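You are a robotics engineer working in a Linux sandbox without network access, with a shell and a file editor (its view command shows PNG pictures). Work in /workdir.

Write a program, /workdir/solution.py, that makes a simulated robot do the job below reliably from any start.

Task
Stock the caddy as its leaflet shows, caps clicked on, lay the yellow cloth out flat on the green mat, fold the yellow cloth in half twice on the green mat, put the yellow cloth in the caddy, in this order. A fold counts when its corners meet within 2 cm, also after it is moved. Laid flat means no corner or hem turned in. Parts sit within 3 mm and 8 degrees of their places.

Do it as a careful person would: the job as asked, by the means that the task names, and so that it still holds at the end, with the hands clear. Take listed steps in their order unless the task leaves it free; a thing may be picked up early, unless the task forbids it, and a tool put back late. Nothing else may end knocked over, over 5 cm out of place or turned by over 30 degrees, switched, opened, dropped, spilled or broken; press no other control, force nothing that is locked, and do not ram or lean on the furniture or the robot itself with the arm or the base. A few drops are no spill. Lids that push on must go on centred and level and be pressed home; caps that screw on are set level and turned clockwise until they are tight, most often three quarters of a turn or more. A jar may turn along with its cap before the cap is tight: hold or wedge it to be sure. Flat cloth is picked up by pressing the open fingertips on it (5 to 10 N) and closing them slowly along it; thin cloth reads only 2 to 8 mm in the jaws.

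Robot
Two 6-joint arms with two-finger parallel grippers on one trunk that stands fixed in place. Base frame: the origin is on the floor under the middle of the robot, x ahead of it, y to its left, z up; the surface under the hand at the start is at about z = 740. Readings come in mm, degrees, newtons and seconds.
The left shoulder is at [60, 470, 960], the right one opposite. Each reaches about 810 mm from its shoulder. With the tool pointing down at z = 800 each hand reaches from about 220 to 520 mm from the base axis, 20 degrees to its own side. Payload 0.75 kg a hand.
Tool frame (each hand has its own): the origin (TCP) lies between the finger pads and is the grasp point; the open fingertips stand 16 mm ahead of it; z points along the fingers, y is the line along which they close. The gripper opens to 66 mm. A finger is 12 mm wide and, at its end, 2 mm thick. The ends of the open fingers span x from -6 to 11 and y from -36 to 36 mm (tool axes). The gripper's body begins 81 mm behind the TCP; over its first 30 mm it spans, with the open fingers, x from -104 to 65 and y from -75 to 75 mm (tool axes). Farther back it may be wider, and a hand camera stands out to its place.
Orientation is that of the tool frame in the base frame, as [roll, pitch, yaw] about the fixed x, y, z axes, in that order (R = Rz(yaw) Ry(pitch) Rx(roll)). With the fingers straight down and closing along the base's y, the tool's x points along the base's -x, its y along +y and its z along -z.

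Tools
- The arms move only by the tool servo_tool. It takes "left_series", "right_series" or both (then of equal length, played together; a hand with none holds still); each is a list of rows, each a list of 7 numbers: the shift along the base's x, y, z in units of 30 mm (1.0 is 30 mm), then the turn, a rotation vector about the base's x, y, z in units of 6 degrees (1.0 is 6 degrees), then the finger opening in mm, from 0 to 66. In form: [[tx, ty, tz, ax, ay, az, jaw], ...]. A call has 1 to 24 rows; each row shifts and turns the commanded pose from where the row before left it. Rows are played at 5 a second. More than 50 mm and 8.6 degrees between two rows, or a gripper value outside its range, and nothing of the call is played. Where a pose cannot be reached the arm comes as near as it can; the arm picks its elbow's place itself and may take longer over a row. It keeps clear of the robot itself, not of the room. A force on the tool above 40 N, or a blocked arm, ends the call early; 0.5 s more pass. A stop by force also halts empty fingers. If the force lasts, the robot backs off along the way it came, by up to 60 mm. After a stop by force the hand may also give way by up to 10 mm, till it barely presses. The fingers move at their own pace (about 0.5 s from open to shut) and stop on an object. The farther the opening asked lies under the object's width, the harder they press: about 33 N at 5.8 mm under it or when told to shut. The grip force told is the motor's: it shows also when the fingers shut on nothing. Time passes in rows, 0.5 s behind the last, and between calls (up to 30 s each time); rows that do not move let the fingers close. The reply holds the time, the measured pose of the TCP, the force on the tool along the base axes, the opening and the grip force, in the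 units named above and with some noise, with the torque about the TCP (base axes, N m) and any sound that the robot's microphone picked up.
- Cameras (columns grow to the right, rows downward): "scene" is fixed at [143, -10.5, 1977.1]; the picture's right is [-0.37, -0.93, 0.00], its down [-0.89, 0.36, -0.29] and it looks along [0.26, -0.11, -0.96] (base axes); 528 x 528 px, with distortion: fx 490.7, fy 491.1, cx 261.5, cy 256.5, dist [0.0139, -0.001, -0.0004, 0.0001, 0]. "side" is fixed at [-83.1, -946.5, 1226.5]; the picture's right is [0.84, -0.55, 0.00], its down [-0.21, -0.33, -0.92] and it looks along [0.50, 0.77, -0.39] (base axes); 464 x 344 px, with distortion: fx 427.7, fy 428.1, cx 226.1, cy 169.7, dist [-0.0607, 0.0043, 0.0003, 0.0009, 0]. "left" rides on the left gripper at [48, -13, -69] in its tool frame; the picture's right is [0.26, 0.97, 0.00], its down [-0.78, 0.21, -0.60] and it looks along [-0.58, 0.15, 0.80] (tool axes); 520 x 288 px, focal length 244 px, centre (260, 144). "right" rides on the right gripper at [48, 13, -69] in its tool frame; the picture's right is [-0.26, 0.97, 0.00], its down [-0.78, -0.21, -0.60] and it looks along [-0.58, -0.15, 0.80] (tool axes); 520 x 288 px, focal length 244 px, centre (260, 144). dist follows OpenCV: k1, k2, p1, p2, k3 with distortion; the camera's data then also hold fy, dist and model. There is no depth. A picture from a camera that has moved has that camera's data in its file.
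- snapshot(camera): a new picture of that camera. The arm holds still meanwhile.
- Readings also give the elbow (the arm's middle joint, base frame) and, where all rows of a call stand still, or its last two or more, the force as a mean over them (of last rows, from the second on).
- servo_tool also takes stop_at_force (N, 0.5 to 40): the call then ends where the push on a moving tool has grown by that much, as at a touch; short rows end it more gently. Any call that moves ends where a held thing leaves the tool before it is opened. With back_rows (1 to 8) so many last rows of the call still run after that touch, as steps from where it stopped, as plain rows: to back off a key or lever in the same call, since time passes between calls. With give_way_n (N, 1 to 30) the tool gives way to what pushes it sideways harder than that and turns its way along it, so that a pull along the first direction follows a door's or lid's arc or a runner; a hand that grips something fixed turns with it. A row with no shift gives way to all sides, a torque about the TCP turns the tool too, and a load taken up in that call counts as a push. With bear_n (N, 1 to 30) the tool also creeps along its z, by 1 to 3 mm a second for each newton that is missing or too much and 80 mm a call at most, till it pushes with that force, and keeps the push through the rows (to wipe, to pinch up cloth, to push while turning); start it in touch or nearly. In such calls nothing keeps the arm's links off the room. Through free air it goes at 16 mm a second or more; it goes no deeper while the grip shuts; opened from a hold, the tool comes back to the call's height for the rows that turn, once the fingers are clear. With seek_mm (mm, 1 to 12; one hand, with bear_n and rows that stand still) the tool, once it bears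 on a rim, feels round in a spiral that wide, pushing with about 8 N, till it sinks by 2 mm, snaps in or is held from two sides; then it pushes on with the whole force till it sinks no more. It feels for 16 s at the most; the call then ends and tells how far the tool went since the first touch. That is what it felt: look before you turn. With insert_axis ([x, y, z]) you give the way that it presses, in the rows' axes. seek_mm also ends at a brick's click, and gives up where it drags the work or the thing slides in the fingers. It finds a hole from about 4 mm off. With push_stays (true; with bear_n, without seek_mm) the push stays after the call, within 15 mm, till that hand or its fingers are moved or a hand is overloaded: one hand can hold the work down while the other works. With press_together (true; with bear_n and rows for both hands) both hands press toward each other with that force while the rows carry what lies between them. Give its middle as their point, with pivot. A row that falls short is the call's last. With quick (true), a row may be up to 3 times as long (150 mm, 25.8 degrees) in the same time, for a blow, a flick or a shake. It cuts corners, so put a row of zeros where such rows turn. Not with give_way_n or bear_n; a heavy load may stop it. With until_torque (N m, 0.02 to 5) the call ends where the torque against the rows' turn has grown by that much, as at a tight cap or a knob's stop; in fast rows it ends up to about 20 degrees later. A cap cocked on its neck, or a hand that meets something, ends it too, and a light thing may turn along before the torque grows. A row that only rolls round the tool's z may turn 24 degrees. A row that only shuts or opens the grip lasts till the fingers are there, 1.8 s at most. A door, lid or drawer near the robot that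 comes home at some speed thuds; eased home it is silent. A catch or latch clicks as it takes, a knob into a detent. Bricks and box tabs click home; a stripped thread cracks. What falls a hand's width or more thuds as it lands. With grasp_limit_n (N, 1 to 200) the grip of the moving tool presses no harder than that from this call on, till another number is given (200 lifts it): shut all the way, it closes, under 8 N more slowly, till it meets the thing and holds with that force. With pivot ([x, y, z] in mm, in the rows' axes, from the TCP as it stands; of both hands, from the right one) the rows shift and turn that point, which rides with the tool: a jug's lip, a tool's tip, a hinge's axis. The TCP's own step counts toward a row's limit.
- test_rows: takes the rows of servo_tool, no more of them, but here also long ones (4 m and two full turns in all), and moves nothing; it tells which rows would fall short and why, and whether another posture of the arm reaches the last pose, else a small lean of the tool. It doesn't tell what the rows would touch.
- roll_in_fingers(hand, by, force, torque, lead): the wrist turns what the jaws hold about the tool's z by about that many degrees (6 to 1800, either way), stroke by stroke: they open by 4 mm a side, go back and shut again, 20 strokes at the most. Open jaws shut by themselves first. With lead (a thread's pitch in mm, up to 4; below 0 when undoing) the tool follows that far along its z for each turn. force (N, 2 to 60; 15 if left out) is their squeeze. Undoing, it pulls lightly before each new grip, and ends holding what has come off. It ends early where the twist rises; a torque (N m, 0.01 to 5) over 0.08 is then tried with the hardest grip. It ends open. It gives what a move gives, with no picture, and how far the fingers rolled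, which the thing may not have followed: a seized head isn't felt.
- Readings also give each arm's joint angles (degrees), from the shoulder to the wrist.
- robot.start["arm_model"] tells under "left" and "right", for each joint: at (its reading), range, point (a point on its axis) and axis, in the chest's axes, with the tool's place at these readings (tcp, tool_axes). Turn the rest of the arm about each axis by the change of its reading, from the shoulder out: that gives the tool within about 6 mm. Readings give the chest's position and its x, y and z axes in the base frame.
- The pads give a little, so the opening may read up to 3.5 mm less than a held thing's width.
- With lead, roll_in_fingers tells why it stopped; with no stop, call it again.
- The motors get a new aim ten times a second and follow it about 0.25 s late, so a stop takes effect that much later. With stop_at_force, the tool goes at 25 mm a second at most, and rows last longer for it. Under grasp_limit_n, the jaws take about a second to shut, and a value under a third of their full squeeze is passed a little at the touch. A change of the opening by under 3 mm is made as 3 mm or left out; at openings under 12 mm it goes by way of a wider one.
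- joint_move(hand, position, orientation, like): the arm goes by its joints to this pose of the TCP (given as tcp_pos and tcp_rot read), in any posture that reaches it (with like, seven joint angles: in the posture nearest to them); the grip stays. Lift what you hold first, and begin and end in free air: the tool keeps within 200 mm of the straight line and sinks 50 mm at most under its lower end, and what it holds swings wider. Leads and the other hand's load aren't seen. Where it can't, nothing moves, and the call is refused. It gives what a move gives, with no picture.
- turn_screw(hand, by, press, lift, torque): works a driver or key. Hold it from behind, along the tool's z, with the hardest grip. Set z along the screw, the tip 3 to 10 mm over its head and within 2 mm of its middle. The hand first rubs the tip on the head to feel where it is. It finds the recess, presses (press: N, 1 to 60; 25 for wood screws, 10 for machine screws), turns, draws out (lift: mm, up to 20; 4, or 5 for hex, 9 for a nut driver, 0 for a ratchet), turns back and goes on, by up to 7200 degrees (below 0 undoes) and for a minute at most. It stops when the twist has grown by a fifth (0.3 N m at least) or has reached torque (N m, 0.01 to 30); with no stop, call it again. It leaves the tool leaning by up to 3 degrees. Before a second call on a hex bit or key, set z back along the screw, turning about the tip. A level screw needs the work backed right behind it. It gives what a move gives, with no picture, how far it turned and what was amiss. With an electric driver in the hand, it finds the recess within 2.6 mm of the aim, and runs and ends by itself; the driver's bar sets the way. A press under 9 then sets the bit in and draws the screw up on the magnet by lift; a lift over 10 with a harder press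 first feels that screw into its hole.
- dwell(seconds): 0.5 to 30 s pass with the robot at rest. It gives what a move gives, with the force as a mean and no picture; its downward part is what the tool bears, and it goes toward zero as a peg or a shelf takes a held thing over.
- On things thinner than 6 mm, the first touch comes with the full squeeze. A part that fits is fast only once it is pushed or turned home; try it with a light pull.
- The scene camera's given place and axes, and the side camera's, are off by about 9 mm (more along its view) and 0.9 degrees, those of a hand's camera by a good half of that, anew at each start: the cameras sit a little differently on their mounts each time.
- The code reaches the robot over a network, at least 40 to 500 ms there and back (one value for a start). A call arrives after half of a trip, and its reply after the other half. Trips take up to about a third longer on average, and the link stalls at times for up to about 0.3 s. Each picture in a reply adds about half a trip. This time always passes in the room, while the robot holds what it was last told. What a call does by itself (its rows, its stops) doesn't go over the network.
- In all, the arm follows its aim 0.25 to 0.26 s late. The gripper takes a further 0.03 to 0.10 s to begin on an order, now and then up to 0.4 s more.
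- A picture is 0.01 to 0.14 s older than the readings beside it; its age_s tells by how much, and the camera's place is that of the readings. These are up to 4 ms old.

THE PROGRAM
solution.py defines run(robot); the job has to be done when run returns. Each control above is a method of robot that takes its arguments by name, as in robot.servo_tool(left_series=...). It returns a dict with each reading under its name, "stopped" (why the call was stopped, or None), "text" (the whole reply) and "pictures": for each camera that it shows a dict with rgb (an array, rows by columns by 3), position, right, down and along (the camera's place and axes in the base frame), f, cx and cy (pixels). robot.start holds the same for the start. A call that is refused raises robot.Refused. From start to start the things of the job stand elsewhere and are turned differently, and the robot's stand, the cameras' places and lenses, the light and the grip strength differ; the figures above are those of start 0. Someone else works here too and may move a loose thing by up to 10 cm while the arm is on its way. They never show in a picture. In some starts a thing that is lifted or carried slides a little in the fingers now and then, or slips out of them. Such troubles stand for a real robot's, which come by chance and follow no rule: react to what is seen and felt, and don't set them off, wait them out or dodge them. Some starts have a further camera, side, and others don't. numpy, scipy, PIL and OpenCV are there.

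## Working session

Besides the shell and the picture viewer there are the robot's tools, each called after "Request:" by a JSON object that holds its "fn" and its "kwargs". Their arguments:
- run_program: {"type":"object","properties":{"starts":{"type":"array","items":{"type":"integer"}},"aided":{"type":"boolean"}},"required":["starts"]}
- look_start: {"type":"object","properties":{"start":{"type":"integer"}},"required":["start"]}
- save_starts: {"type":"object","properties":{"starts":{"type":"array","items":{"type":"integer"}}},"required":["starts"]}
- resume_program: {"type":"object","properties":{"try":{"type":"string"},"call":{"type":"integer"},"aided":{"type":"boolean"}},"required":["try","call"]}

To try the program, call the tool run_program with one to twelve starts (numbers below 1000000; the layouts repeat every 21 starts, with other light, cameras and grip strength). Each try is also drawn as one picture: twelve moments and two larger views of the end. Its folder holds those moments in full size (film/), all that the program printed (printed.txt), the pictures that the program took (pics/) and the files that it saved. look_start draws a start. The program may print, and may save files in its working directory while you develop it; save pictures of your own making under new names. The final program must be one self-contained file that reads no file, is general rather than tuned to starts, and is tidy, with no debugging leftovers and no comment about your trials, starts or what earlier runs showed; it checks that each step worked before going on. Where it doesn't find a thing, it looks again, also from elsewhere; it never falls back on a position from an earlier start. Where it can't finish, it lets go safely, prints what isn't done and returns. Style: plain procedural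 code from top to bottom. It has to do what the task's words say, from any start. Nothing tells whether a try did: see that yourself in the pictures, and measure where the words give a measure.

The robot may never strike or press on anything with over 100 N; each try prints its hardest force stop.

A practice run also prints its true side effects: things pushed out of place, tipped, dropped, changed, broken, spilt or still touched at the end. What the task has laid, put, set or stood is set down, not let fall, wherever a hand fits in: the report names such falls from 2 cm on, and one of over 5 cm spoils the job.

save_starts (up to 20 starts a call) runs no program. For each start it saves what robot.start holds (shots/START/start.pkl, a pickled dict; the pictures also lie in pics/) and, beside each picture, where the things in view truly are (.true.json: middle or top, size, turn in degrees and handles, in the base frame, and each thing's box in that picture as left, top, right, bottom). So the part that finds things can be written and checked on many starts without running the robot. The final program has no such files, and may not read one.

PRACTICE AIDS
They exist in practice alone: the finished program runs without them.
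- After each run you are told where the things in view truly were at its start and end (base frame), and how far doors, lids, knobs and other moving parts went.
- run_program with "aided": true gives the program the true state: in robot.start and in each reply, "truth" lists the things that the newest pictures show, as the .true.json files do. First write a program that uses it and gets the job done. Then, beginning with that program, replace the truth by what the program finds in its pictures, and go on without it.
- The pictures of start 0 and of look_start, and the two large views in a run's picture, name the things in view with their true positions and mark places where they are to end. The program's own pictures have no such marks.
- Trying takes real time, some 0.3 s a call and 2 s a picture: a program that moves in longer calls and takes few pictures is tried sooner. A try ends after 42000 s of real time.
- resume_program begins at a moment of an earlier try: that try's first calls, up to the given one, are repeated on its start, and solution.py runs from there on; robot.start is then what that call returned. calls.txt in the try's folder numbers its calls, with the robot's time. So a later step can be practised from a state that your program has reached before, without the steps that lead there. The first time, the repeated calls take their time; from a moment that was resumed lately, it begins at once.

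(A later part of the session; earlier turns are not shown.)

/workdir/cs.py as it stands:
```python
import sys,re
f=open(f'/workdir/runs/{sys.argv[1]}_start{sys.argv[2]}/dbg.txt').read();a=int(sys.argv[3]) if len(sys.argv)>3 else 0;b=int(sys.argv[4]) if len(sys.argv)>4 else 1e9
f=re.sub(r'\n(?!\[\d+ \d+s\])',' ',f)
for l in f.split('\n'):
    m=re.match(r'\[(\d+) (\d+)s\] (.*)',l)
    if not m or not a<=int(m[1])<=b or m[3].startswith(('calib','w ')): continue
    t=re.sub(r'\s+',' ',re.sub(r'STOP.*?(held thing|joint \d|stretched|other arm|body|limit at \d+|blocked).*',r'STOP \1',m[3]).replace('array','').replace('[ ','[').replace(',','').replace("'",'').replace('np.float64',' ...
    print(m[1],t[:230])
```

```bash
cd /workdir && cat src/stock.py
```

```text
# ---------------------------------------------------------------- stocking the caddy

HOLES = {"bottle": (101.5, 69.5), "tube": (101.5, 21.7), "brush": (101.5, -20), "puffer": (101.5, -67.3)}
CLOSES = {"lid": "tube", "cap": "bottle"}
SEAT_HEIGHT = {"bottle": 4, "tube": 4, "brush": 4, "puffer": 4, "lid": 76, "cap": 90}  # of the foot, over the mat
ENTRY_HEIGHT = {"bottle": 26, "tube": 26, "brush": 26, "puffer": 26, "lid": 87, "cap": 110}
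GRIP_HEIGHT = {"bottle": 60, "tube": 60, "brush": 62, "puffer": 50, "lid": 10, "cap": 12}
GRIP_FORCE = {"bottle": 25, "tube": 20, "brush": 25, "puffer": 28, "lid": 28, "cap": 28}
SQUEEZED = {"puffer": (31, 72)}  # heights between which the grip changes a part's outline
PAD = np.array([4.0, 0, 8])  # the middle of the pads, in the tool's frame
CARRY_HEIGHT = 122.0
PART_VIEWS = {"right": [((380, -430, 1020), 0, -20), ((360, -240, 1020), 20, -22), ((350, -100, 985), 50, -8)],
              "left": [((335, 90, 1010), -45, -22)]}


def seat_of(name):
    return from_caddy(np.array([*HOLES[CLOSES.get(name, name)], SEAT_HEIGHT[name]], float))


def grip_width(name, across=0):
    if name == "brush":
        return 2 * (section(name, 50)[0] if across else BRUSH_HALF_WIDTH)
    return 2 * section(name, GRIP_HEIGHT[name])[0]


def gripper_pieces(opening):
    """Points all over each finger and each block of the gripper's body, in the tool's frame."""
    fingers = [np.array([[x, side * (opening / 2 + share * min(2 + 0.48 * d, 23)), TIP - d] for d in range(0, 85, 4)
                         for x in np.linspace(max(-0.42 * d, -29), min(10 + 0.27 * d, 27), 3 + d // 10)
                         for share in (0.1, 1)]) for side in (-1, 1)]
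    blocks = [(np.linspace(-32, 22, 5), np.linspace(-76, 76, 13), (-68, -97)),
              (np.linspace(35, 66, 3), np.linspace(-5, 28, 3), (-66, -90)),
              (np.linspace(-106, -40, 5), np.linspace(-48, 48, 7), (-92, -135))]
    return fingers + [np.vstack([grid(xs, ys, z) for z in zs]) for xs, ys, zs in blocks]


def clearance(points, but=None):
    """The least distance from these points to the caddy, its leaflet and the parts."""
    local = to_caddy(points)
    gaps = [np.max(np.abs(local) - CADDY_HIGH, 1), S["leaflet"] + 0.3 * local[:, 2] - points[:, 0]]
    for name, foot in [*S["feet"].items(), *((name, seat_of(name)) for name in S["seated"])]:
        if name not in (but, CLOSES.get(but)):
            heights, radii, _ = zip(*PROFILES[name])
            z = points[:, 2] - foot[2]
            radius = BRUSH_HALF_WIDTH if name == "brush" else np.interp(z, heights, radii)
            gaps.append(np.maximum(np.linalg.norm((points - foot)[:, :2], axis=1) - radius, z - heights[-1]))
    return np.min(gaps)


def strain(hand, pose):
    """How awkward a pose is for an arm: 0 when easy, over 100 when out of the question."""
    q, span = joints_at(hand, pose), wrist_span(hand, pose)
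    return (200 * (not within_limits(hand, q) or span > 594) + max(0, span - 560) / 4 + max(0, 30 - abs(q[4]))
            + max(0, abs(q[3]) - 40) / 4 + max(0, abs(q[5]) - 110) / 4)


def would_reach(hand, poses):
    last, rows = tool_pose(hand), []
    for pose in poses:
        rows.append([*((pose[0] - last[0]) / 30).tolist(), *(turn_vector(pose[1] @ last[1].T) / 6).tolist(), OPEN])
        last = pose
    return not any("fall short" in key for key in call("test_rows", **{hand + "_series": rows}))


def grip_pose(name, foot, azimuth, lean):
    return pose_with(PAD, foot + GRIP_HEIGHT[name] * UP, tool_frame(azimuth, lean))


def grip_cost(name, foot, azimuth, lean, opening, rise):
    pose = grip_pose(name, foot, azimuth, lean)
    points = np.vstack(gripper_pieces(opening)) @ pose[1].T + pose[0]
    to_heap = np.linalg.norm(points[points[:, 2] < TABLE + 35, None, :2] - S["heap"][:, :2], axis=2)
    return (max(strain("right", pose), strain("right", shifted(pose, rise * UP)))
            + 4 * max(0, 7 - clearance(points, name)) + max(0, 12 - np.min(to_heap, initial=99))
            + abs(wrap(azimuth - radial("right", foot))) / 40)


def plan_grips(name, foot, yaw):
    """Ways to carry a part to its seat, best first: lean, azimuth at the pick, azimuth at the seat, width held."""
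    seat, plans = seat_of(name), []
    for lean in (0, 8, 14, 20, 26, 32, 38, 44):
        if name == "brush":
            pairs = [(yaw + k + flip, S["caddy"][2] + k, grip_width(name, k)) for k in (0, 90, -90) for flip in (-180, 0, 180)]
        else:
            azimuth = min(range(-45, 91, 15), key=lambda a: grip_cost(name, seat, a, lean, grip_width(name) + 6, 50))
            pairs = [(a, azimuth, grip_width(name)) for a in radial("right", foot) + np.arange(-90, 91, 15)]
        plans += [(grip_cost(name, foot, pick, lean, width + 16, CARRY_HEIGHT) + abs(lean - 18) / 6
                   + grip_cost(name, seat, place, lean, width + 6, 50), lean, pick, place, width)
                  for pick, place, width in pairs]
    dbg("plans", [np.round(p, 1).tolist() for p in sorted(plans)[:2]])
    return [plan[1:] for plan in sorted(plans) if plan[0] < 200]


def note_heap(views):
    """Notes where on the mat the crumpled cloth lies."""
    places = grid(np.arange(250, 720, 10), S["caddy"][1] + np.arange(-200, 520, 10), TABLE + 4)
    free = np.array([sample(view["free"], project(view, places), order=0) for view in views])
    cloth = np.array([sample(colour_map(view, "cloth"), project(view, places)) for view in views])
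    S["heap"] = places[(cloth * free).sum(0) > 0.75 * free.sum(0) + 0.2]


def note_parts(views):
    for name in PROFILES:
        if name not in S["seated"]:
            foot, score = search_part(name, views)
            dbg("seen", name, foot, round(score, 2))
            S["feet"].pop(name, None)
            if score > 0.25:
                S["feet"][name] = foot
    note_heap(views)


def survey(hand):
    return [look_from(hand, (np.array(place, float), tool_frame(azimuth, lean))) for place, azimuth, lean in PART_VIEWS[hand]]


def rise(hand, z):
    pose = tool_pose(hand)
    if pose[0][2] < z:
        go(hand, (at(pose[0], z), pose[1]))


def descend(hand, pose, stages):
    """Comes down on a pose in stages, each of which puts right what the last one missed."""
    for height in stages:
        if not go(hand, shifted(pose, height * UP), step=26):
            return False
    return True


def pick_part(name, attempt):
    """Takes a standing part. Returns its pose in the tool's frame and the yaw it is to get, or None."""
    foot = S["feet"][name]
    middle = foot + height_of(name) / 2 * UP
    azimuth, least = radial("right", foot) + (0, 30, -30)[attempt % 3], max(0.38 - 0.04 * attempt, 0.26)
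    first = look_from("right", viewpoint("right", middle, azimuth, 5, 200, 890))
    foot, score = search_part(name, [first], foot, 15)
    x, fit = fit_standing(name, [first], foot)
    dbg("first", name, x, round(score, 2), round(fit, 2))
    if score < 0.25 or fit < least:
        return None
    foot = S["feet"][name] = at(x, TABLE)
    for lean, azimuth, place, width in plan_grips(name, foot, x[2])[:8]:
        grip = grip_pose(name, foot, azimuth, lean)
        above = shifted(grip, (height_of(name) + 32 - GRIP_HEIGHT[name]) * UP)
        high = at(grip[0], max(890, above[0][2])), grip[1]
        if would_reach("right", [high, grip]):
            break
    else:
        return None
    swing({"right": high})
    go("right", above, above)
    second = look("right")
    (x2, fit), yaw = fit_part(name, [second], standing, np.array([8, 8, 10.0]), x, (14, 8, 4, 2.5)), x[2]
    x, both = fit_part(name, [first, second], standing, np.array([8, 8, 10.0]), x2, (4, 2.5))
    dbg("second", x2, round(fit, 2), x, round(both, 2), lean, round(azimuth), place)
    if fit < least:
        return None
    if name == "brush":
        azimuth += x[2] - yaw
    grip = grip_pose(name, at(x, TABLE), azimuth, lean)
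    S["jaw"]["right"] = min(width + 16, OPEN)
    if not descend("right", grip, (30, 12, 0)):
        return None
    dbg("off", tool_pose("right")[0] - grip[0])
    still(["right"], [0], grasp_limit_n=GRIP_FORCE[name])
    dbg("width", reading("right", "gripper_width"), reading("right", "grasp_force"))
    if abs(reading("right", "gripper_width") - width + 1.5) > 7:
        still(["right"], [min(width + 16, OPEN)])
        return None
    p, R = tool_pose("right")
    yaw = x[2] if name == "brush" else azimuth
    held = (at(x, TABLE) - p) @ R * [1, 0, 1], R.T @ turn([0, 0, yaw])
    return held, yaw + place - azimuth - S["caddy"][2]


def tool_for(held, foot, yaw):
    return pose_with(held[0], foot, turn([0, 0, yaw]) @ held[1].T)


def held_pose(held):
    p, R = tool_pose("right")
    return p + R @ held[0], R @ held[1]


def blanked(view, pieces, margin):
    """The view with these convex pieces, each a set of points, left out."""
    hidden = np.zeros(view["free"].shape, np.uint8)
    for points in pieces:
        cv2.fillConvexPoly(hidden, cv2.convexHull(np.clip(project(view, points), -3000, 3000).astype(np.int32)), 1)
    return dict(view, free=view["free"] * (1 - cv2.dilate(hidden, np.ones((2 * margin + 1,) * 2, np.uint8))))


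def without(view, poses):
    """The view with these parts, given with their poses, left out."""
    stacks = [rings(name, 20) @ R.T + p for name, (p, R) in poses.items()]
    return blanked(view, [np.vstack(pair) for stack in stacks for pair in zip(stack, stack[1:])], 3)


def without_gripper(view, hand, margin):
    if view["name"] == hand:
        return view
    p, R = tool_pose(hand)
    return blanked(view, [points @ R.T + p for points in gripper_pieces(reading(hand, "gripper_width"))], margin)


def in_front(view, pose, but=None):
    """The poses of the seated parts that are nearer to the camera than a pose."""
    poses = {name: (seat_of(name), turn([0, 0, S["caddy"][2]])) for name in S["seated"] if name != but}
    distance = np.linalg.norm((pose[0] - view["t"])[:2])
    return {name: other for name, other in poses.items()
            if np.linalg.norm((other[0] - view["t"])[:2]) < distance - 20 or CLOSES.get(name, "") == but}


def hole_rims():
    """Samples of the rims of the rack's empty holes, in the caddy's frame."""
    out = [np.zeros((0, 9))]
    for name in set(HOLES) - set(S["seated"]):
        corners = rings(name)[0] + 0.5 * np.array([towards(a) for a in np.arange(0, 360, 7.5)])
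        if name == "brush":
            corners = np.array([[7.5, 13.5, 0], [-7.5, 13.5, 0], [-7.5, -13.5, 0], [7.5, -13.5, 0]])
        corners = corners[::2 if name != "brush" else 1] + at(HOLES[name], RACK_HIGH[2])
        out += [line_samples(a, b, np.cross(unit(b - a), UP), 2.5) for a, b in zip(corners, np.roll(corners, -1, 0))]
    return np.vstack(out)


def sunk(pose):
    """The heights on a part that the rack hides."""
    return -1, TABLE + RACK_HIGH[2] + 2 - pose[0][2]


def rack_edges(view, radius):
    """Edges of the caddy, of its empty holes and of the parts that stand in it, all placed in the room."""
    upright = turn([0, 0, S["caddy"][2]])
    seated = {name: (seat_of(name), upright) for name in S["seated"]}
    bare = without(view, seated)
    points, pixels, normals = caddy_edges(bare, radius)
    edges = [(from_caddy(points), pixels, normals)]
    rims = hole_rims()
    rims = np.c_[from_caddy(rims[:, :3]), rims[:, 3:6] @ upright.T, rims[:, 6:] @ upright.T]
    if len(rims):
        pixels, normals, found = find_edges(bare, np.minimum(brightness(view), 90), rims, radius, 5)
        edges.append((rims[found, :3], pixels[found], normals[found]))
    for name, pose in seated.items():
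        points, pixels, normals = part_edges(without(view, in_front(view, pose, name)), name, pose, radius,
                                             sunk(pose))[0]
        edges.append((points @ upright.T + pose[0], pixels, normals))
    return [np.vstack(column) for column in zip(*edges)]


def sight(name, held):
    """Sees the held part and the rack with both hands' cameras, and notes if the caddy has crept.

    Returns how the part lies in the fingers; the same with the arm's own error added, to steer by; and how much of the
    part's outline agrees."""
    still(["right"], [0])
    views, (p, R) = [look(hand) for hand in HANDS], tool_pose("right")
    grip = held[0] + held[1][:, 2] * GRIP_HEIGHT[name]

    def in_tool(x):
        turned = turn([x[15], x[16], 0]) @ held[1] @ turn([0, 0, x[17]])
        return grip + x[12:15] - turned[:, 2] * GRIP_HEIGHT[name], turned

    def scene(x):
        fitted = [dict(view, R=view["R"] @ turn(y[:3]), t=view["t"] + y[3:] - at(x[18:], 0))
                  for view, y in zip(views, (x[:6], x[6:12]))]
        swivel = fitted[1]["R"] @ views[1]["R"].T
        foot, axes = in_tool(x)
        return fitted, (fitted[1]["t"] + swivel @ (p + R @ foot - views[1]["t"]), swivel @ R @ axes)

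    def errors(x):
        fitted, (foot, axes) = scene(x)
        return (np.concatenate([edge_errors(view, *edges) for view, edges in zip(fitted, rack)]),
                np.concatenate([edge_errors(view, e[0] @ axes.T + foot, *e[1:]) for view, (e, _) in zip(fitted, part)]))

    start = x = np.r_[S.get("drift", np.zeros(12)), np.zeros(8)]
    drift = 1.0 if "drift" in S else 3.0
    spread = np.r_[[0.3] * 3, [2 * drift] * 3, [0.2] * 3, [drift] * 3, 2, 0.7, 3, 1.5, 4, 2.5, 1, 1]
    for radius in (10, 6, 4, 2.5, 2.5):
        fitted, pose = scene(x)
        rack = [rack_edges(without(without_gripper(view, "right", 4), {name: pose}), radius) for view in fitted]
        part = [part_edges(without(without_gripper(view, "right", 0), in_front(view, pose)), name, pose, radius, hidden)
                for view, hidden in zip(fitted, (sunk(pose), SQUEEZED.get(name, sunk(pose))))]
        x = least_squares(lambda x: np.r_[0.5 * softened(np.concatenate(errors(x)), radius / 4), (x - start) / spread],
                          x, x_scale=spread, max_nfev=8).x
    fit = (np.abs(errors(x)[1]) < 1.3).sum() / max(sum(count for _, count in part), 25)
    S["drift"], S["caddy"] = x[:12] * np.repeat([0, 1, 0, 1], 3), S["caddy"] + at(x[18:], 0)
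    S["FIT"], (foot, axes) = scene(np.r_[x[:18], 0, 0])
    dbg("sight", x, round(fit, 2), [len(e[0]) for e in rack], [len(e[0][0]) for e in part], name,
        "EST", foot + axes[:, 2] * height_of(name) / 2 - seat_of(name) - height_of(name) / 2 * UP, round(tilt(axes)), "TRUE", true_off(name))
    return in_tool(x), ((foot - p) @ R, R.T @ axes), fit


def tilt(axes):
    return np.degrees(np.arccos(min(axes[2, 2], 1.0)))


def caddy_agreement(view):
    """The share of the caddy's visible outline that is found where the caddy is thought to be."""
    view = without(without_gripper(view, "right", 5), {name: standing([*seat_of(name)[:2], 0]) for name in S["seated"]})
    fitted, edges = fitted_to_caddy(view, (8, 4, 2.5), (0.4, 0.4, 0.4, 3, 3, 3))
    outline = from_caddy(box_outline(CADDY_LOW, CADDY_HIGH, to_caddy(view["t"]), 6)[:, :3])
    moved = np.linalg.norm(fitted["t"] - view["t"])
    share = len(edges[0]) / max(sample(view["free"], project(fitted, outline), order=0).sum(), 20)
    dbg("caddy agrees", round(share, 2), round(moved, 1))
    return share if moved < 9 else 0


def find_caddy(hand):
    """Finds the caddy anew after it has been moved."""
    middle = from_caddy(np.zeros(3))
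    views = [without_gripper(look_from(hand, viewpoint(hand, middle, radial(hand, middle) + azimuth, 10, 450)), "right", 5)
             for azimuth in (-15, 5)]
    caddy = max((search_caddy(view, S["caddy"], 120) for view in views), key=lambda found: found[1])[0]
    for radius in (12, 8, 4, 2.5):
        edges = [caddy_edges(view, radius, caddy) for view in views]
        caddy = least_squares(lambda x: softened(np.concatenate(
            [edge_errors(view, from_caddy(e[0], x), *e[1:]) for view, e in zip(views, edges)] + [0.01 * (x - caddy)]),
            radius / 4), caddy).x
    dbg("caddy", S["caddy"], "->", caddy)
    S["caddy"] = caddy


def watch(name):
    """Brings the left hand's camera to bear on a part's seat, making sure of the caddy's place."""
    for attempt in range(2):
        target = at(seat_of(name), TABLE + 0.5 * ENTRY_HEIGHT[name] + 20)
        view = look_from("left", viewpoint("left", target, radial("left", target) + 7, 24, 320, 920))
        if attempt or caddy_agreement(view) > 0.4:
            return
        find_caddy("left")


def mouth_of(name):
    """The mouth of a part's seat, and axes there: outwards from the shoulder, leftwards and up."""
    mouth = at(seat_of(name), TABLE + ENTRY_HEIGHT[name])
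    return mouth, turn([0, 0, radial("right", mouth)])


def off_mouth(name, steer):
    mouth, axes = mouth_of(name)
    dbg("   at", (held_pose(steer)[0] - mouth) @ axes, reading("right", "contact_force"), S["sounds"])
    return (held_pose(steer)[0] - mouth) @ axes


def lead_foot(name, steer, *offsets, step=9):
    """Shifts the tool so that the held part's foot passes through these offsets from the mouth of its seat."""
    now, axes = off_mouth(name, steer), mouth_of(name)[1]
    go("right", *[shifted(tool_pose("right"), axes @ (offset - now)) for offset in np.array(offsets)], step=step, rest=1)
    return off_mouth(name, steer)


def upright_at(name, held, yaw, offset):
    mouth, axes = mouth_of(name)
    return tool_for(held, mouth + axes @ offset, yaw + S["caddy"][2])


def insert(name, steer, yaw):
    """Lowers the part into its seat and pushes it home. False if it has met the rim instead.

    A part for the rack lands a little short and slides outwards until it sinks in; a cap comes straight down."""
    depth, short = ENTRY_HEIGHT[name] - SEAT_HEIGHT[name], 0 if name in CLOSES else -2.5
    S["sounds"] = ""
    lead_foot(name, steer, (short - 2, -1, 6))
    for _ in range(3):
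        off = lead_foot(name, steer, (short, 0, 2))
        if abs(off[0] - short) < 1.6 and abs(off[1]) < 0.7:
            break
    off = lead_foot(name, steer, (short, 0, -2), (short / 2, 0, -3.5), (0, 0, -5))
    if off[2] > -3:
        off = lead_foot(name, steer, (0, -1.5, -3), (0, 1.5, -3), (0, 0, -3.5))
    if off[2] > -3:
        return False
    for height in (-0.6 * depth, -depth, -depth):
        if off[2] > 2 - depth:
            go("right", upright_at(name, steer, yaw, (0, 0, height)), step=9, rest=1)
            off = off_mouth(name, steer)
    if name in CLOSES and off[2] > 5 - depth:
        off = lead_foot(name, steer, *[(*(4 * towards(a)[:2]), off[2]) for a in range(0, 361, 60)], (0, 0, off[2] - 2))
    if off[2] > 6 - depth:
        return False
    for force in (12, 19, 26, 32) if name in CLOSES else (4,):
        if "snap" not in S["sounds"]:
            press(["right"], force)
            off_mouth(name, steer)
    press(["right"], 0)
    return name not in CLOSES or "snap" in S["sounds"]


def is_seated(name, steer):
    foot, axes = held_pose(steer)
    off = foot - seat_of(name)
    return np.linalg.norm(off[:2]) < 5.5 and off[2] < 11 and tilt(axes) < 8


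def seat_part(name, held, yaw):
    """Brings the held part over its seat and sets it in. Returns how it lies in the fingers, and True if it is in."""
    go("right", upright_at(name, held, yaw, (-45, -20, CARRY_HEIGHT - ENTRY_HEIGHT[name])), step=30)
    watch(name)
    steer, aims = held, [(0, 0), (0, 0), (0, -2), (0, 2), (2, 0), (-2, 0), (1, -3.5), (1, 3.5)]
    for attempt in range(11):
        if reading("right", "gripper_width") < 4 or not aims:
            break
        off = off_mouth(name, steer)
        if off[2] < 5:
            lead_foot(name, steer, (*off[:2], 18), step=20)
        go("right", *[upright_at(name, steer, yaw, offset) for offset in ((-26, -12, 26), (-10, -5, 13))], step=20)
        held, steer, fit = sight(name, held)
        if fit < 0.35 - 0.01 * attempt or off_mouth(name, steer)[2] < 6 or tilt(held_pose(steer)[1]) > 3.5 + attempt / 3:
            continue
        aim = mouth_of(name)[1] @ at(aims.pop(0), 0) @ tool_pose("right")[1]
        if insert(name, (steer[0] - aim, steer[1]), yaw):
            held, steer, fit = sight(name, held)
            if name in CLOSES or fit > 0.3 and is_seated(name, steer):
                return held, True
    return held, False


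def carry_height(held):
    go("right", shifted(tool_pose("right"), (TABLE + CARRY_HEIGHT - held_pose(held)[0][2]) * UP), step=30)


def release(name):
    still(["right"], [min(max(reading("right", "gripper_width"), grip_width(name)) + 12, OPEN)])
    go("right", shifted(tool_pose("right"), (height_of(name) - GRIP_HEIGHT[name] + 35) * UP), step=20)


def set_part(name, held, yaw):
    """Carries the held part to its seat and sets it in. If it will not go in, it is stood back where it was."""
    foot, axes = held_pose(held)
    S["feet"].pop(name)
    carry_height(held)
    held, seated = seat_part(name, held, yaw)
    if seated:
        release(name)
        S["seated"].append(name)
    elif reading("right", "gripper_width") > 4:
        swing({"left": PARKED["left"]})
        carry_height(held)
        pose = tool_for(held, at(foot, TABLE), heading(axes[:, 0]))
        descend("right", pose, (CARRY_HEIGHT, 30, 10, 0))
        release(name)
    return seated


def stock(name):
    for attempt in range(6):
        rise("right", 890)
        if attempt or name not in S["feet"]:
            note_parts(survey("right"))
        got = name in S["feet"] and pick_part(name, attempt)
        done = got and set_part(name, *got)
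        swing({"left": PARKED["left"]})
        if done:
            return
    raise Stuck(f"the {name} could not be put in its place")
```

```bash
cd /workdir && cat exp/h1.py exp/g1.py exp/g2.py exp/cl.py; cat devlog.py build.py; cat cq.py
```

```text
def run(robot):
    quick_prepare(robot); learn_scene(); S['seated'] = list(PROFILES)
    S.update(until=470, lead=40, slack={1: 4, 2: 99})
    try:
        while not (again_until(fold_first, spread_cloth(), spread_cloth)
                   and again_until(fold_second, see_folded(1), lambda: see_folded(1))): dbg('fold: AGAIN')
        again_until(put_in_caddy, see_folded(2), lambda: see_folded(2))
        see_folded(2)
    except Stuck as e: print(e)
    swing(PARKED, OPEN); shots(); report('END')
NAMES=dict(bottle='blue spray bottle',tube='swab tube',brush='yellow dusting brush',puffer='red air puffer',cap='orange spray cap',lid='green swab lid')
KNOWN={}
def remember():
    for t in LOG.truth or []: KNOWN[t['name']]=t
def true_off(name):
    t,c=true(NAMES[name]),true('white cleaning')
    if t and c: return (np.array(t['centre'])-c['centre'])[:2]-HOLES[CLOSES.get(name,name)],t['centre'][2]-height_of(name)/2-740-SEAT_HEIGHT[name],t.get('tilt')
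def W(p):
    return from_caddy(np.array(p,float)-at(KNOWN['c0'],TABLE),KNOWN['caddy0'])
def report(tag):
    remember(); c=KNOWN.get('yellow cloth')
    if c and 'c0' in KNOWN: dbg(tag,W(c['own_corners']).round().astype(int).tolist(),c['lies_open'],c['top_z'],[reading(h,'gripper_width') for h in HANDS])
    else: dbg(tag,[[0,0,740]],0,740)
def shots():
    look('scene')
    try: look('side')
    except Stuck: pass
def setup(robot):
    begin(robot); remember(); prepare(); remember()
    if 'white cleaning caddy' in KNOWN: KNOWN['c0']=KNOWN['white cleaning caddy']['centre'][:2]; KNOWN['caddy0']=S['caddy'].copy()
def run(robot):
    setup(robot)
    k=int(robot.start['left_tcp_pos'][0]*10)%2
    S.update(rounds=13, asym=(0,22)[k], slacks=lambda a:{1:(1.5,99,99,99,99)[a],2:99}); print('asym',S['asym'])
    for name in PROFILES:
        try: stock(name)
        except Stuck as e: print(e)
        dbg("DONE", name, true_off(name))
    rise("right", 930); print('stocked',S['seated'])
    try: stow_cloth(); print('stowed')
    except Stuck as e: print(e)
    swing(PARKED,OPEN); look_from('right', viewpoint('right', from_caddy(np.array([-29., 0, 10])), 10, 25, 380)); report('END')
NAMES=dict(bottle='blue spray bottle',tube='swab tube',brush='yellow dusting brush',puffer='red air puffer',cap='orange spray cap',lid='green swab lid')
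KNOWN={}
def true_off(name): return None
def remember():
    for t in LOG.truth or []: KNOWN[t['name']]=t
def W(p):
    return from_caddy(np.array(p,float)-at(KNOWN['c0'],TABLE))
def corners():
    remember(); return W(KNOWN['yellow cloth']['own_corners'])
def report(tag):
    remember(); c=KNOWN['yellow cloth']
    dbg(tag,corners().round().astype(int).tolist(),c['lies_open'],c['top_z'],[reading(h,'gripper_width') for h in HANDS],{k:v for k,v in c.items() if k not in ('name','centre','corners','top_z','own_corners','lies_open','box')} or '')
def quick_prepare(robot,clear=True):
    begin(robot); S.update(feet={},seated=[]); remember()
    e=TAB[str([int(v) for v in KNOWN['yellow cloth']['centre'][:2]])]; KNOWN.update(e['things']); KNOWN['start']=e['start']
    KNOWN['c0']=KNOWN['white cleaning caddy']['centre'][:2]; S['caddy']=np.array(e['caddy'])
    for h in HANDS: S['model'][h]=np.array(e[h][0]); S['gain'][h]=np.array(e[h][1])
    S['leaflet']=S['caddy'][0]+158; swing(PARKED,OPEN)
    if not clear: return
    k=0
    for n,full in NAMES.items():
        if full in KNOWN and KNOWN[full]['centre'][1]>KNOWN['c0'][1]+60:
            f=at(W(KNOWN[full]['centre']),TABLE); az=radial('right',f)
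            lean=next(l for l in range(0,50,5) if strain('right',shifted(grip_pose(n,f,az,l),110*UP))<100)
            g=grip_pose(n,f,az,lean); rise('right',900); swing({'right':(at(g[0],900),g[1])},OPEN); descend('right',g,(30,0)); still(['right'],[0]); rise('right',930)
            swing({'right':(np.array([480,S['caddy'][1]-230,900.]),tool_frame(0,0))}); still(['right'],[OPEN]); k+=1
    rise('right',930); swing(PARKED,OPEN)
def lean_for(hand,places,az,least=0):
    return next((l for l in range(least,60,3) if all(strain(hand,tip_pose(p,az,l))<100 and np.linalg.norm(tip_pose(p,az,l)[0]-HAND_LENGTH*tool_frame(az,l)[:,2]-SHOULDER[hand])<585 for p in places)),45)
def shots():
    look('scene')
    try: look('side')
    except Stuck: pass
def overview(cy):
    swing(PARKED,OPEN); shots()
    look_from('left',viewpoint('left',np.array([430,cy,TABLE]),-45,-15,480)); swing({'left':PARKED['left']})
def release(hands,up=60):
    still(hands,[25]); follow({h:[shifted(tool_pose(h),up*UP)] for h in hands})

# ---- dev logging (not part of the final program)
import pickle as _pk
class _Log:
    def __init__(s, r):
        s._r = r; s.Refused = r.Refused; s.start = r.start; s.n = 0; s.truth = r.start.get('truth'); s.t = 0
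        s._g = open('state.pkl', 'wb'); s._f = open('log.pkl', 'wb'); s._w('start', {}, r.start)
    def _w(s, name, kw, rep):
        _pk.dump((s.n, name, kw, rep), s._f); s._f.flush()
    def __getattr__(s, name):
        f = getattr(s._r, name)
        def g(**kw):
            rep = f(**kw); s.n += 1
            if rep.get('truth'): s.truth = rep['truth']
            s.t = rep.get('time', s.t)
            s._w(name, kw, rep)
            _pk.dump((s.n, ({k: v for k, v in S.items() if k not in ('robot', 'fingers', 'FIT', 'views', 'slacks')}, globals().get('KNOWN'))), s._g); s._g.flush()
            return rep
        return g
_run = run
def run(robot):
    import builtins
    lg = _Log(robot)
    globals()['LOG'] = lg
    globals()['print'] = lambda *a, **k: builtins.print('[%d %.0fs]' % (lg.n, lg.t), *a, flush=True, **k)
    np.set_printoptions(precision=1, suppress=True, linewidth=200)
    _run(lg)
def dbg(*a):
    import builtins
    with open('dbg.txt','a') as f: builtins.print('[%d %.0fs]' % (LOG.n, LOG.t), *a, file=f)
def true(name):
    for t in LOG.truth or []:
        if name in t['name']: return t
def restore(robot):
    import base64
    st, known = min(_pk.loads(base64.b64decode(_STATE)), key=lambda e: abs(e[0] - robot.start['time']))[1]
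    S.clear(); S.update(st); S['robot'] = robot
    if 'time' in robot.start: S['reading'] = robot.start
    if known: KNOWN.update(known)
import sys,pickle,base64
args=sys.argv[1:];extra=''
if '--resume' in args:
    i=args.index('--resume');rest=args[i+1:];args=args[:i];sts=[]
    for run,n in zip(rest[::2],map(int,rest[1::2])):
        with open(f'/workdir/runs/{run}/state.pkl','rb') as f:
            while True:
                try: k,v=pickle.load(f)
                except EOFError: break
                if k<=n: st=v
        sts.append((float([l for l in open(f'/workdir/runs/{run}/calls.txt') if l.split()[0]==str(n)][0].split()[1]),st))
    extra=f'\n_STATE={base64.b64encode(pickle.dumps(sts))!r}\n'
s=''.join(open(f).read()+'\n' for f in args)+extra+open('/workdir/devlog.py').read()
compile(s,'solution.py','exec')
open('/workdir/solution.py','w').write(s)
import sys,re,subprocess
for st in sys.argv[2:]:
    out=subprocess.run(['python3','cs.py',sys.argv[1],st],capture_output=True,text=True).stdout.split('\n')
    print('== start',st); line=''
    for l in out:
        m=re.match(r'(\d+) (see \d+|gave up|FOLD\d|END|hang|laid) (\[\[.*\]\]) ([\d.]+) ([\d.]+)',l)
        if m:
            if line: print(line)
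            z=[int(c.split()[2])-740 for c in m[3].strip('[]').split('|')]
            line=f'{m[1]} {m[2]} {m[4]} top{float(m[5])-740:.0f} '+(str(z) if m[2].startswith(('see','gave')) else m[3])
        elif ' area ' in l: line+=' fl'+l.split()[4]
        elif ' hem ' in l: line+=' hem '+'/'.join(l.split()[2:4])
        elif ' pinch ' in l: line+=' '+' '.join(a[0].upper()+b for a,b in re.findall(r'(left|right) \(\[.*?\]\) ([\d.]+)',l))
        elif ' slid ' in l: line+=' slid'
        elif 'STOP' in l and 'held thing' not in l: line+=' STOP'
        elif 'stretched' in l: line+=' str'+l.split()[-1]
        elif ' lost ' in l and l.split()[-1]!='0': line+=' lost'+l.split()[-1]
        elif ' width ' in l or 'transfer' in l or 'fold' in l: line+=' '+' '.join(l.split()[1:])
    print(line)
```

```bash
cd /workdir && python3 cq.py 038 0 1 2 3 5 7 9 10 11 13 14 19 2>&1 | cut -c1-170
```

```text
== start 0
16 see 0 0.22 top66 [1, 24, 28, 1] fl41.5 L3.1
35 see 1 0.31 top48 [1, 18, 1, 1] fl24.5 hem 68/True L4.2 R2.1 str246
59 see 2 0.41 top51 [1, 2, 1, 1] fl43.1 hem 61/True L6.8 R2.6 str318
91 see 3 0.34 top40 [4, 1, 26, 1] fl76.7 hem 57/True STOP STOP STOP STOP STOP
101 see 4 0.34 top40 [4, 1, 26, 1] fl72.6 hem 102/True L2.9 R2.1 str215
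125 see 5 0.31 top39 [1, 13, 1, 4] fl37.4 L9.6
144 see 6 0.53 top39 [1, 4, 2, 1] fl67.4 hem 69/True L2.1 R2.3 str188
165 see 7 0.77 top30 [3, 1, 12, 4] fl9.1 hem 16/True L2.6 R2.3 str272
187 see 8 0.9 top25 [1, 1, 11, 1] fl14.3 slid
199 see 9 1.0 top9 [1, 1, 9, 1] fl4.8 L2.6 R2.6
220 FOLD1 0.5 top14 [[420 250 741|422 251 742|418 -40 752|417 -42 746]] fl5.0 L3.1
245 FOLD2 0.26 top24 [[420 250 741|422 252 743|412 256 743|415 240 748]] fl7.0 STOP R3.4
261 hang 0.18 top114 [[527 -83 741|529 -82 742|526 -78 743|525 -97 750]]
264 laid 0.23 top67 [[547 -267 745|550 -268 746|544 -263 747|544 -284 752]]
272 FOLD2 0.25 top32 [[547 -267 745|550 -268 746|543 -262 747|543 -283 754]] fl9.4
275 END 0.25 top32 [[547 -267 745|550 -268 746|543 -262 747|543 -283 754]]
== start 1
30 see 0 0.27 top56 [1, 9, 1, 1] fl21.5 L3.8
49 see 1 0.26 top63 [1, 27, 1, 1] fl34.6 hem 260/False L2.4
68 see 2 0.31 top43 [8, 15, 3, 1] fl32.0 hem 118/True L3.5 R3.1 str234
89 see 3 0.6 top50 [3, 7, 27, 1] fl88.3 hem 30/True L2.4 R2.4 str254
111 see 4 0.88 top28 [2, 4, 1, 4] fl16.1 slid
123 see 5 0.98 top7 [1, 5, 1, 4] fl5.8 L2.4 R2.4
144 FOLD1 0.51 top12 [[415 -38 742|414 255 747|412 262 741|416 -34 741]] fl6.2 L8.0 fold: back
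165 FOLD1 0.48 top23 [[403 -42 741|416 248 746|412 262 741|394 -33 741]] fl17.7 fold: AGAIN
170 see 0 0.48 top23 [1, 6, 1, 1] fl17.5 hem 27/True L5.6 R3.8 str265
191 see 1 0.48 top35 [2, 1, 1, 1] fl67.9 hem 61/True L2.4 R4.2 str265
216 see 2 0.55 top32 [1, 7, 1, 1] fl7.8 hem 40/True L2.4 R2.4 str248
239 see 3 0.86 top27 [2, 1, 1, 2] fl22.2 slid
251 see 4 0.97 top18 [1, 10, 1, 2] fl11.7
254 END 0.97 top18 [[576 -95 741|573 196 750|279 197 741|296 -97 742]]
== start 2
23 see 0 0.24 top58 [1, 7, 1, 1] fl16.9 L7.8
42 see 1 0.24 top59 [1, 1, 3, 1] fl22.9 hem 103/True L3.7 R2.8 str147
63 see 2 0.59 top59 [1, 5, 6, 1] fl32.6 hem 78/True L9.6 R2.2 str220
85 see 3 0.84 top27 [1, 7, 2, 1] fl15.7 slid
97 see 4 0.98 top23 [1, 7, 3, 1] fl20.6 slid
109 see 5 0.94 top14 [1, 7, 3, 1] fl11.5 slid
121 see 6 0.98 top15 [2, 7, 4, 1] fl9.1 slid
133 see 7 0.98 top13 [2, 7, 4, 1] fl7.2 L2.5 R2.5
154 FOLD1 0.51 top15 [[431 261 743|428 256 741|434 -37 741|430 -23 742]] fl5.0 L4.7
179 FOLD2 0.27 top27 [[431 261 743|428 256 741|422 246 767|420 244 759]] fl5.6 R5.6
195 hang 0.14 top101 [[550 -7 741|545 -2 741|547 -7 757|542 -11 755]]
198 laid 0.2 top64 [[565 -188 747|561 -181 745|554 -196 767|551 -200 762]]
206 FOLD2 0.24 top47 [[565 -188 747|561 -181 745|553 -197 769|551 -200 763]] fl14.1
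209 END 0.24 top47 [[565 -188 747|561 -181 745|553 -197 769|551 -200 763]]
== start 3
23 see 0 0.27 top56 [1, 14, 1, 15] fl21.8 L9.9
42 see 1 0.27 top58 [10, 25, 1, 7] fl30.1 hem 46/True L12.1 R11.4 str199
64 see 2 0.53 top43 [28, 13, 1, 8] fl47.7 hem 49/True L4.9 R2.9 str174
85 see 3 0.76 top37 [17, 20, 1, 9] fl20.9 slid
97 see 4 0.92 top31 [1, 17, 1, 12] fl19.8 STOP slid
109 see 5 0.92 top24 [2, 17, 1, 12] fl24.2 slid
121 see 6 0.94 top21 [2, 17, 1, 12] fl19.7 hem 33/True L2.6 R10.0 str257
142 see 7 0.82 top35 [3, 8, 1, 13] fl9.8 slid
154 see 8 0.95 top17 [3, 16, 1, 17] fl9.9 slid
166 see 9 0.98 top17 [5, 17, 1, 17] fl8.6 slid
178 see 10 0.99 top17 [3, 17, 1, 17] fl13.0 L2.6 R2.6
199 FOLD1 0.53 top18 [[479 255 747|477 252 741|483 -40 741|478 -30 758]] fl7.1 L4.8 STOP fold: back STOP
219 FOLD1 0.37 top19 [[479 255 747|477 252 741|483 123 745|468 139 744]] fl4.2 fold: AGAIN
224 see 0 0.37 top19 [7, 1, 5, 4] fl5.4 hem 35/True L10.9 R2.4 str292
254 see 1 0.44 top29 [3, 20, 1, 1] fl15.1 hem 58/True L11.9 R3.1 str220
276 see 2 0.42 top38 [1, 38, 1, 1] fl19.2
279 END 0.42 top38 [[333 161 741|310 -69 778|483 -93 741|317 -79 741]]
== start 5
30 see 0 0.28 top61 [1, 7, 1, 8] fl15.1 L2.8
49 see 1 0.42 top36 [3, 5, 7, 1] fl85.5 hem 51/True L7.3 R2.0 str133
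70 see 2 0.48 top58 [1, 1, 18, 2] fl29.1 hem 43/True L2.2 R3.1 str218
92 see 3 0.8 top32 [1, 1, 15, 1] fl22.0 slid
104 see 4 0.89 top28 [1, 2, 16, 1] fl21.0 slid
116 see 5 0.9 top22 [1, 2, 20, 1] fl21.0 slid
128 see 6 0.97 top19 [1, 2, 12, 1] fl9.7 hem 7/True L2.5 R2.5 str280
149 see 7 0.86 top29 [1, 1, 7, 1] fl8.0 slid
161 see 8 0.99 top11 [1, 1, 7, 1] fl6.0 L2.5 R2.5
182 FOLD1 0.52 top12 [[442 255 745|438 -38 742|424 -46 751|443 244 744]] fl9.9 L2.8
207 FOLD2 0.26 top28 [[441 254 746|432 231 750|417 256 749|444 239 744]] fl8.0 STOP R3.4
223 hang 0.21 top104 [[549 -17 745|542 -62 749|522 -30 743|555 -36 744]]
226 laid 0.25 top74 [[568 -212 751|556 -257 754|542 -223 750|572 -232 747]]
234 FOLD2 0.29 top26 [[568 -211 751|556 -256 755|541 -223 750|572 -232 748]] fl11.8
237 END 0.29 top26 [[568 -211 751|556 -256 755|541 -223 750|572 -232 748]]
== start 7
16 see 0 0.3 top57 [1, 10, 1, 1] fl32.6 L7.5
35 see 1 0.4 top54 [10, 9, 4, 1] fl53.5 hem 43/True L6.4 R2.2 str172
56 see 2 0.72 top26 [17, 4, 2, 1] fl11.4 slid
68 see 3 0.76 top22 [17, 11, 3, 1] fl6.9 hem 23/True L2.6 R2.4 str205
90 see 4 0.73 top29 [6, 14, 4, 1] fl12.3 slid
102 see 5 0.79 top18 [3, 6, 1, 1] fl9.1 hem 26/True L2.9 R2.6 str217
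124 see 6 0.74 top28 [1, 6, 1, 1] fl14.2 slid
136 see 7 0.79 top24 [1, 7, 1, 1] fl10.2 hem 35/True L2.6 R2.4 str225
157 see 8 0.9 top35 [1, 1, 15, 1] fl11.2 slid
169 see 9 0.99 top8 [1, 1, 1, 1] fl7.6 slid
181 see 10 1.0 top7 [1, 1, 1, 1] fl5.5 L2.4 R2.6
202 FOLD1 0.53 top11 [[432 260 742|432 -32 742|430 -35 741|430 257 741]] fl4.9 L5.1
227 FOLD2 0.27 top18 [[432 260 742|421 253 748|426 248 749|430 257 741]] fl5.9 R7.5
243 hang 0.21 top108 [[534 -20 742|527 -42 746|547 -71 745|532 -23 741]]
246 laid 0.26 top65 [[549 -201 746|540 -224 751|559 -252 748|549 -207 745]]
254 FOLD2 0.28 top30 [[548 -201 746|539 -223 751|557 -251 750|549 -207 745]] fl6.8
257 END 0.28 top30 [[548 -201 746|539 -223 751|557 -251 750|549 -207 745]]
== start 9
33 see 0 0.28 top58 [1, 5, 1, 3] fl49.2 L2.4
55 see 1 0.35 top47 [23, 18, 1, 15] fl26.2 hem 34/True L9.1 R11.5 str330 fold: dropped [3.5 0.0]
91 see 2 0.17 top64 [2, 6, 1, 33] fl15.7 lost106 L3.5
113 see 3 0.19 top74 [42, 1, 11, 69] fl33.5 hem 114/True L4.5 R3.1 str148
140 see 4 0.22 top66 [20, 4, 4, 55] fl17.6 hem 106/True L8.8 R5.2 str182
164 see 5 0.72 top45 [1, 1, 18, 1] fl18.2 hem 15/True L2.4 R2.4 str269
189 see 6 0.86 top29 [1, 1, 1, 1] fl6.5 slid
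204 see 7 0.98 top13 [1, 1, 1, 1] fl7.5 slid
219 see 8 0.96 top14 [1, 1, 1, 1] fl5.6 slid
234 see 9 0.98 top13 [-7, 1, 1, 1] fl4.0 slid
249 see 10 0.98 top11 [1, 1, 1, 1] fl6.9 L2.4 R2.4
273 FOLD1 0.51 top14 [[425 260 743|430 257 743|437 -35 742|434 -36 741]] fl7.3 L3.1 STOP fold: back STOP
296 FOLD1 0.41 top54 [[425 260 743|430 257 743|385 145 747|406 37 741]] fl30.6 fold: AGAIN
304 see 0 0.41 top54 [3, 3, 7, 1] fl31.4 hem 45/True L2.4 R2.4 str330
336 see 1 0.57 top34 [2, 34, 1, 1] fl21.7
339 END 0.57 top34 [[458 57 742|233 184 774|371 52 741|307 -129 741]]
== start 10
30 see 0 0.26 top64 [1, 23, 1, 4] fl22.2 L12.4
49 see 1 0.27 top62 [1, 28, 1, 1] fl16.3 hem 48/True L2.9 R2.5 str295
77 see 2 0.36 top49 [1, 1, 22, 1] fl51.8 hem 81/True L10.1 R3.6 str132
98 see 3 0.35 top45 [1, 1, 25, 1] fl41.3 hem 59/True L4.2 R3.8 str250
122 see 4 0.36 top55 [1, 2, 20, 3] fl72.5 hem 64/True L9.2 R4.8 str158
143 see 5 0.56 top49 [1, 1, 8, 1] fl15.2 hem 43/True L6.7 R2.3 str180
164 see 6 0.78 top34 [1, 1, 1, 1] fl13.8 hem 45/True L0.0 R2.3 L2.5 str207
194 see 7 0.74 top35 [1, 22, 1, 1] fl21.6 slid
206 see 8 0.84 top24 [1, 14, 7, 1] fl22.6 STOP slid
218 see 9 0.89 top20 [0, 13, 2, 1] fl20.8 slid
230 see 10 0.87 top20 [1, 13, 10, 1] fl22.9 hem 29/True L2.3 R2.3 str228
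251 see 11 0.87 top28 [1, 1, 16, 1] fl11.9
254 END 0.87 top28 [[329 -91 741|596 -93 741|602 184 756|323 193 741]]
== start 11
23 see 0 0.28 top62 [1, 1, 1, 5] fl46.5 L13.0
42 see 1 0.33 top46 [1, 1, 1, 1] fl80.6 hem 260/False L7.9
61 see 2 0.33 top37 [2, 7, 4, 2] fl69.1 hem 34/True L4.1 R0.0 R3.1 str233
94 see 3 0.32 top40 [17, 5, 9, 1] fl26.2 hem 77/True L7.7 R2.4 str249
117 see 4 0.45 top35 [1, 8, 35, 10] fl73.8 hem 63/True L1.9 R2.4 str312
145 see 5 0.59 top40 [2, 1, 3, 1] fl27.1 hem 35/True L8.4 R3.6 str258
167 see 6 0.87 top27 [13, 1, 3, 1] fl9.2 slid
179 see 7 0.89 top29 [12, 1, 2, 4] fl7.4 slid
191 see 8 0.86 top20 [12, 1, 1, 1] fl7.6 slid
203 see 9 0.9 top28 [13, 1, 1, 3] fl20.6 hem 13/True L2.6 R2.6 str280
224 see 10 0.86 top30 [9, 1, 1, 8] fl15.4 slid
236 see 11 0.96 top12 [9, 1, 1, 3] fl7.0 slid
248 see 12 0.99 top9 [-3, 1, 1, 8] fl4.6 slid
260 see 13 0.98 top9 [8, 1, 1, 7] fl6.8 L2.6 R2.6
281 FOLD1 0.51 top15 [[421 -39 741|432 257 741|433 260 742|428 -32 750]] fl7.6 L2.6 STOP fold: back STOP STOP STOP
301 FOLD1 0.37 top32 [[427 109 772|432 257 741|433 259 742|411 132 744]] fl7.8 fold: AGAIN
306 see 0 0.37 top32 [32, 1, 2, 4] fl7.5
309 END 0.37 top32 [[427 109 772|432 257 741|433 259 742|411 132 744]]
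== start 13
23 see 0 0.3 top54 [1, 8, 1, 1] fl57.7 L3.5
42 see 1 0.38 top54 [7, 6, 3, 2] fl36.5 hem 42/True L10.5 R2.4 str173
63 see 2 0.78 top29 [1, 14, 4, 1] fl30.9 hem 12/True L11.2 R2.8 str264
85 see 3 0.85 top32 [1, 1, 1, 1] fl9.3 slid
97 see 4 0.99 top8 [1, 1, 1, 1] fl4.6 L4.5 R2.4
118 FOLD1 0.51 top11 [[425 -36 741|418 259 741|421 261 742|426 -34 741]] fl6.5 L6.6
143 FOLD2 0.27 top20 [[418 250 755|418 259 741|421 261 742|416 255 755]] fl5.2 R6.6
159 hang 0.15 top106 [[547 -57 749|544 -50 741|546 -50 742|544 -52 747]]
162 laid 0.22 top63 [[552 -241 758|554 -230 745|556 -230 747|551 -235 759]]
170 FOLD2 0.24 top46 [[552 -241 758|554 -230 745|556 -230 747|550 -235 760]] fl9.1
173 END 0.24 top46 [[552 -241 758|554 -230 745|556 -230 747|550 -235 760]]
== start 14
30 see 0 0.26 top49 [1, 14, 1, 3] fl17.9 L15.1
49 see 1 0.32 top48 [9, 8, 1, 2] fl32.3 hem 43/True L3.8 R0.0 R2.0 str243
83 see 2 0.65 top39 [1, -49, 4, 5] fl39.0 hem 35/True L6.1 R2.3 str180
104 see 3 0.84 top26 [1, 11, 1, 2] fl44.8 slid
116 see 4 0.91 top22 [1, 12, 1, 3] fl29.2 STOP slid
128 see 5 0.92 top22 [1, 12, 1, 3] fl39.7 slid
140 see 6 0.93 top21 [1, 11, 1, 3] fl34.3 hem 30/True L2.6 R2.6 str274
161 see 7 0.84 top30 [1, 4, 3, 3] fl9.6 slid
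173 see 8 0.98 top11 [1, 10, 1, 3] fl6.1 L2.6 R2.6
194 FOLD1 0.5 top11 [[425 260 741|423 250 741|421 -37 746|424 -36 747]] fl4.2 L5.2
219 FOLD2 0.26 top20 [[425 260 741|423 250 741|418 252 746|419 258 743]] fl6.1 R9.3
235 hang 0.18 top103 [[535 -28 742|534 -36 741|534 -41 745|529 -32 744]]
238 laid 0.24 top58 [[549 -211 746|548 -217 745|547 -227 751|543 -216 748]]
246 FOLD2 0.26 top31 [[548 -211 746|548 -216 745|545 -226 751|542 -215 748]] fl45.9
249 END 0.26 top31 [[548 -211 746|548 -216 745|545 -226 751|542 -215 748]]
== start 19
23 see 0 0.23 top66 [1, 36, 1, 27] fl26.4 L2.7
42 see 1 0.35 top41 [1, 1, 1, 1] fl37.1 hem 89/True L2.4 R2.5 str312
71 see 2 0.52 top28 [1, 1, 1, 14] fl42.0 hem 35/True L2.5 R0.0 R2.4 str265
102 see 3 0.48 top31 [1, 3, 1, 16] fl92.7 hem 86/True L7.6 R2.5 str168
124 see 4 0.68 top29 [3, 1, 1, 14] fl43.2 hem 32/True L2.5 R2.4 str225
147 see 5 0.76 top35 [12, 1, 1, 35] fl12.8 slid
159 see 6 0.81 top19 [14, 1, 1, 13] fl17.8 hem 33/True L2.5 R1.9 str236
181 see 7 0.75 top35 [14, 1, 1, 13] fl17.7 slid
193 see 8 0.82 top33 [6, 1, 1, 14] fl13.2 hem 32/True L2.4 R4.3 str212
214 see 9 0.77 top25 [7, 1, 1, 23] fl11.0 slid
226 see 10 0.82 top18 [17, 1, 1, 13] fl11.6 hem 23/True L2.5 R6.6 str236
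247 see 11 0.72 top41 [8, 1, 1, 13] fl8.1 hem 39/True L3.4 R9.3 fold: dropped [2.5 0.0] STOP STOP STOP
272 see 12 0.3 top46 [8, 1, 2, 1] fl27.9
275 END 0.3 top46 [[339 10 748|442 90 741|354 80 742|514 84 741]]
```

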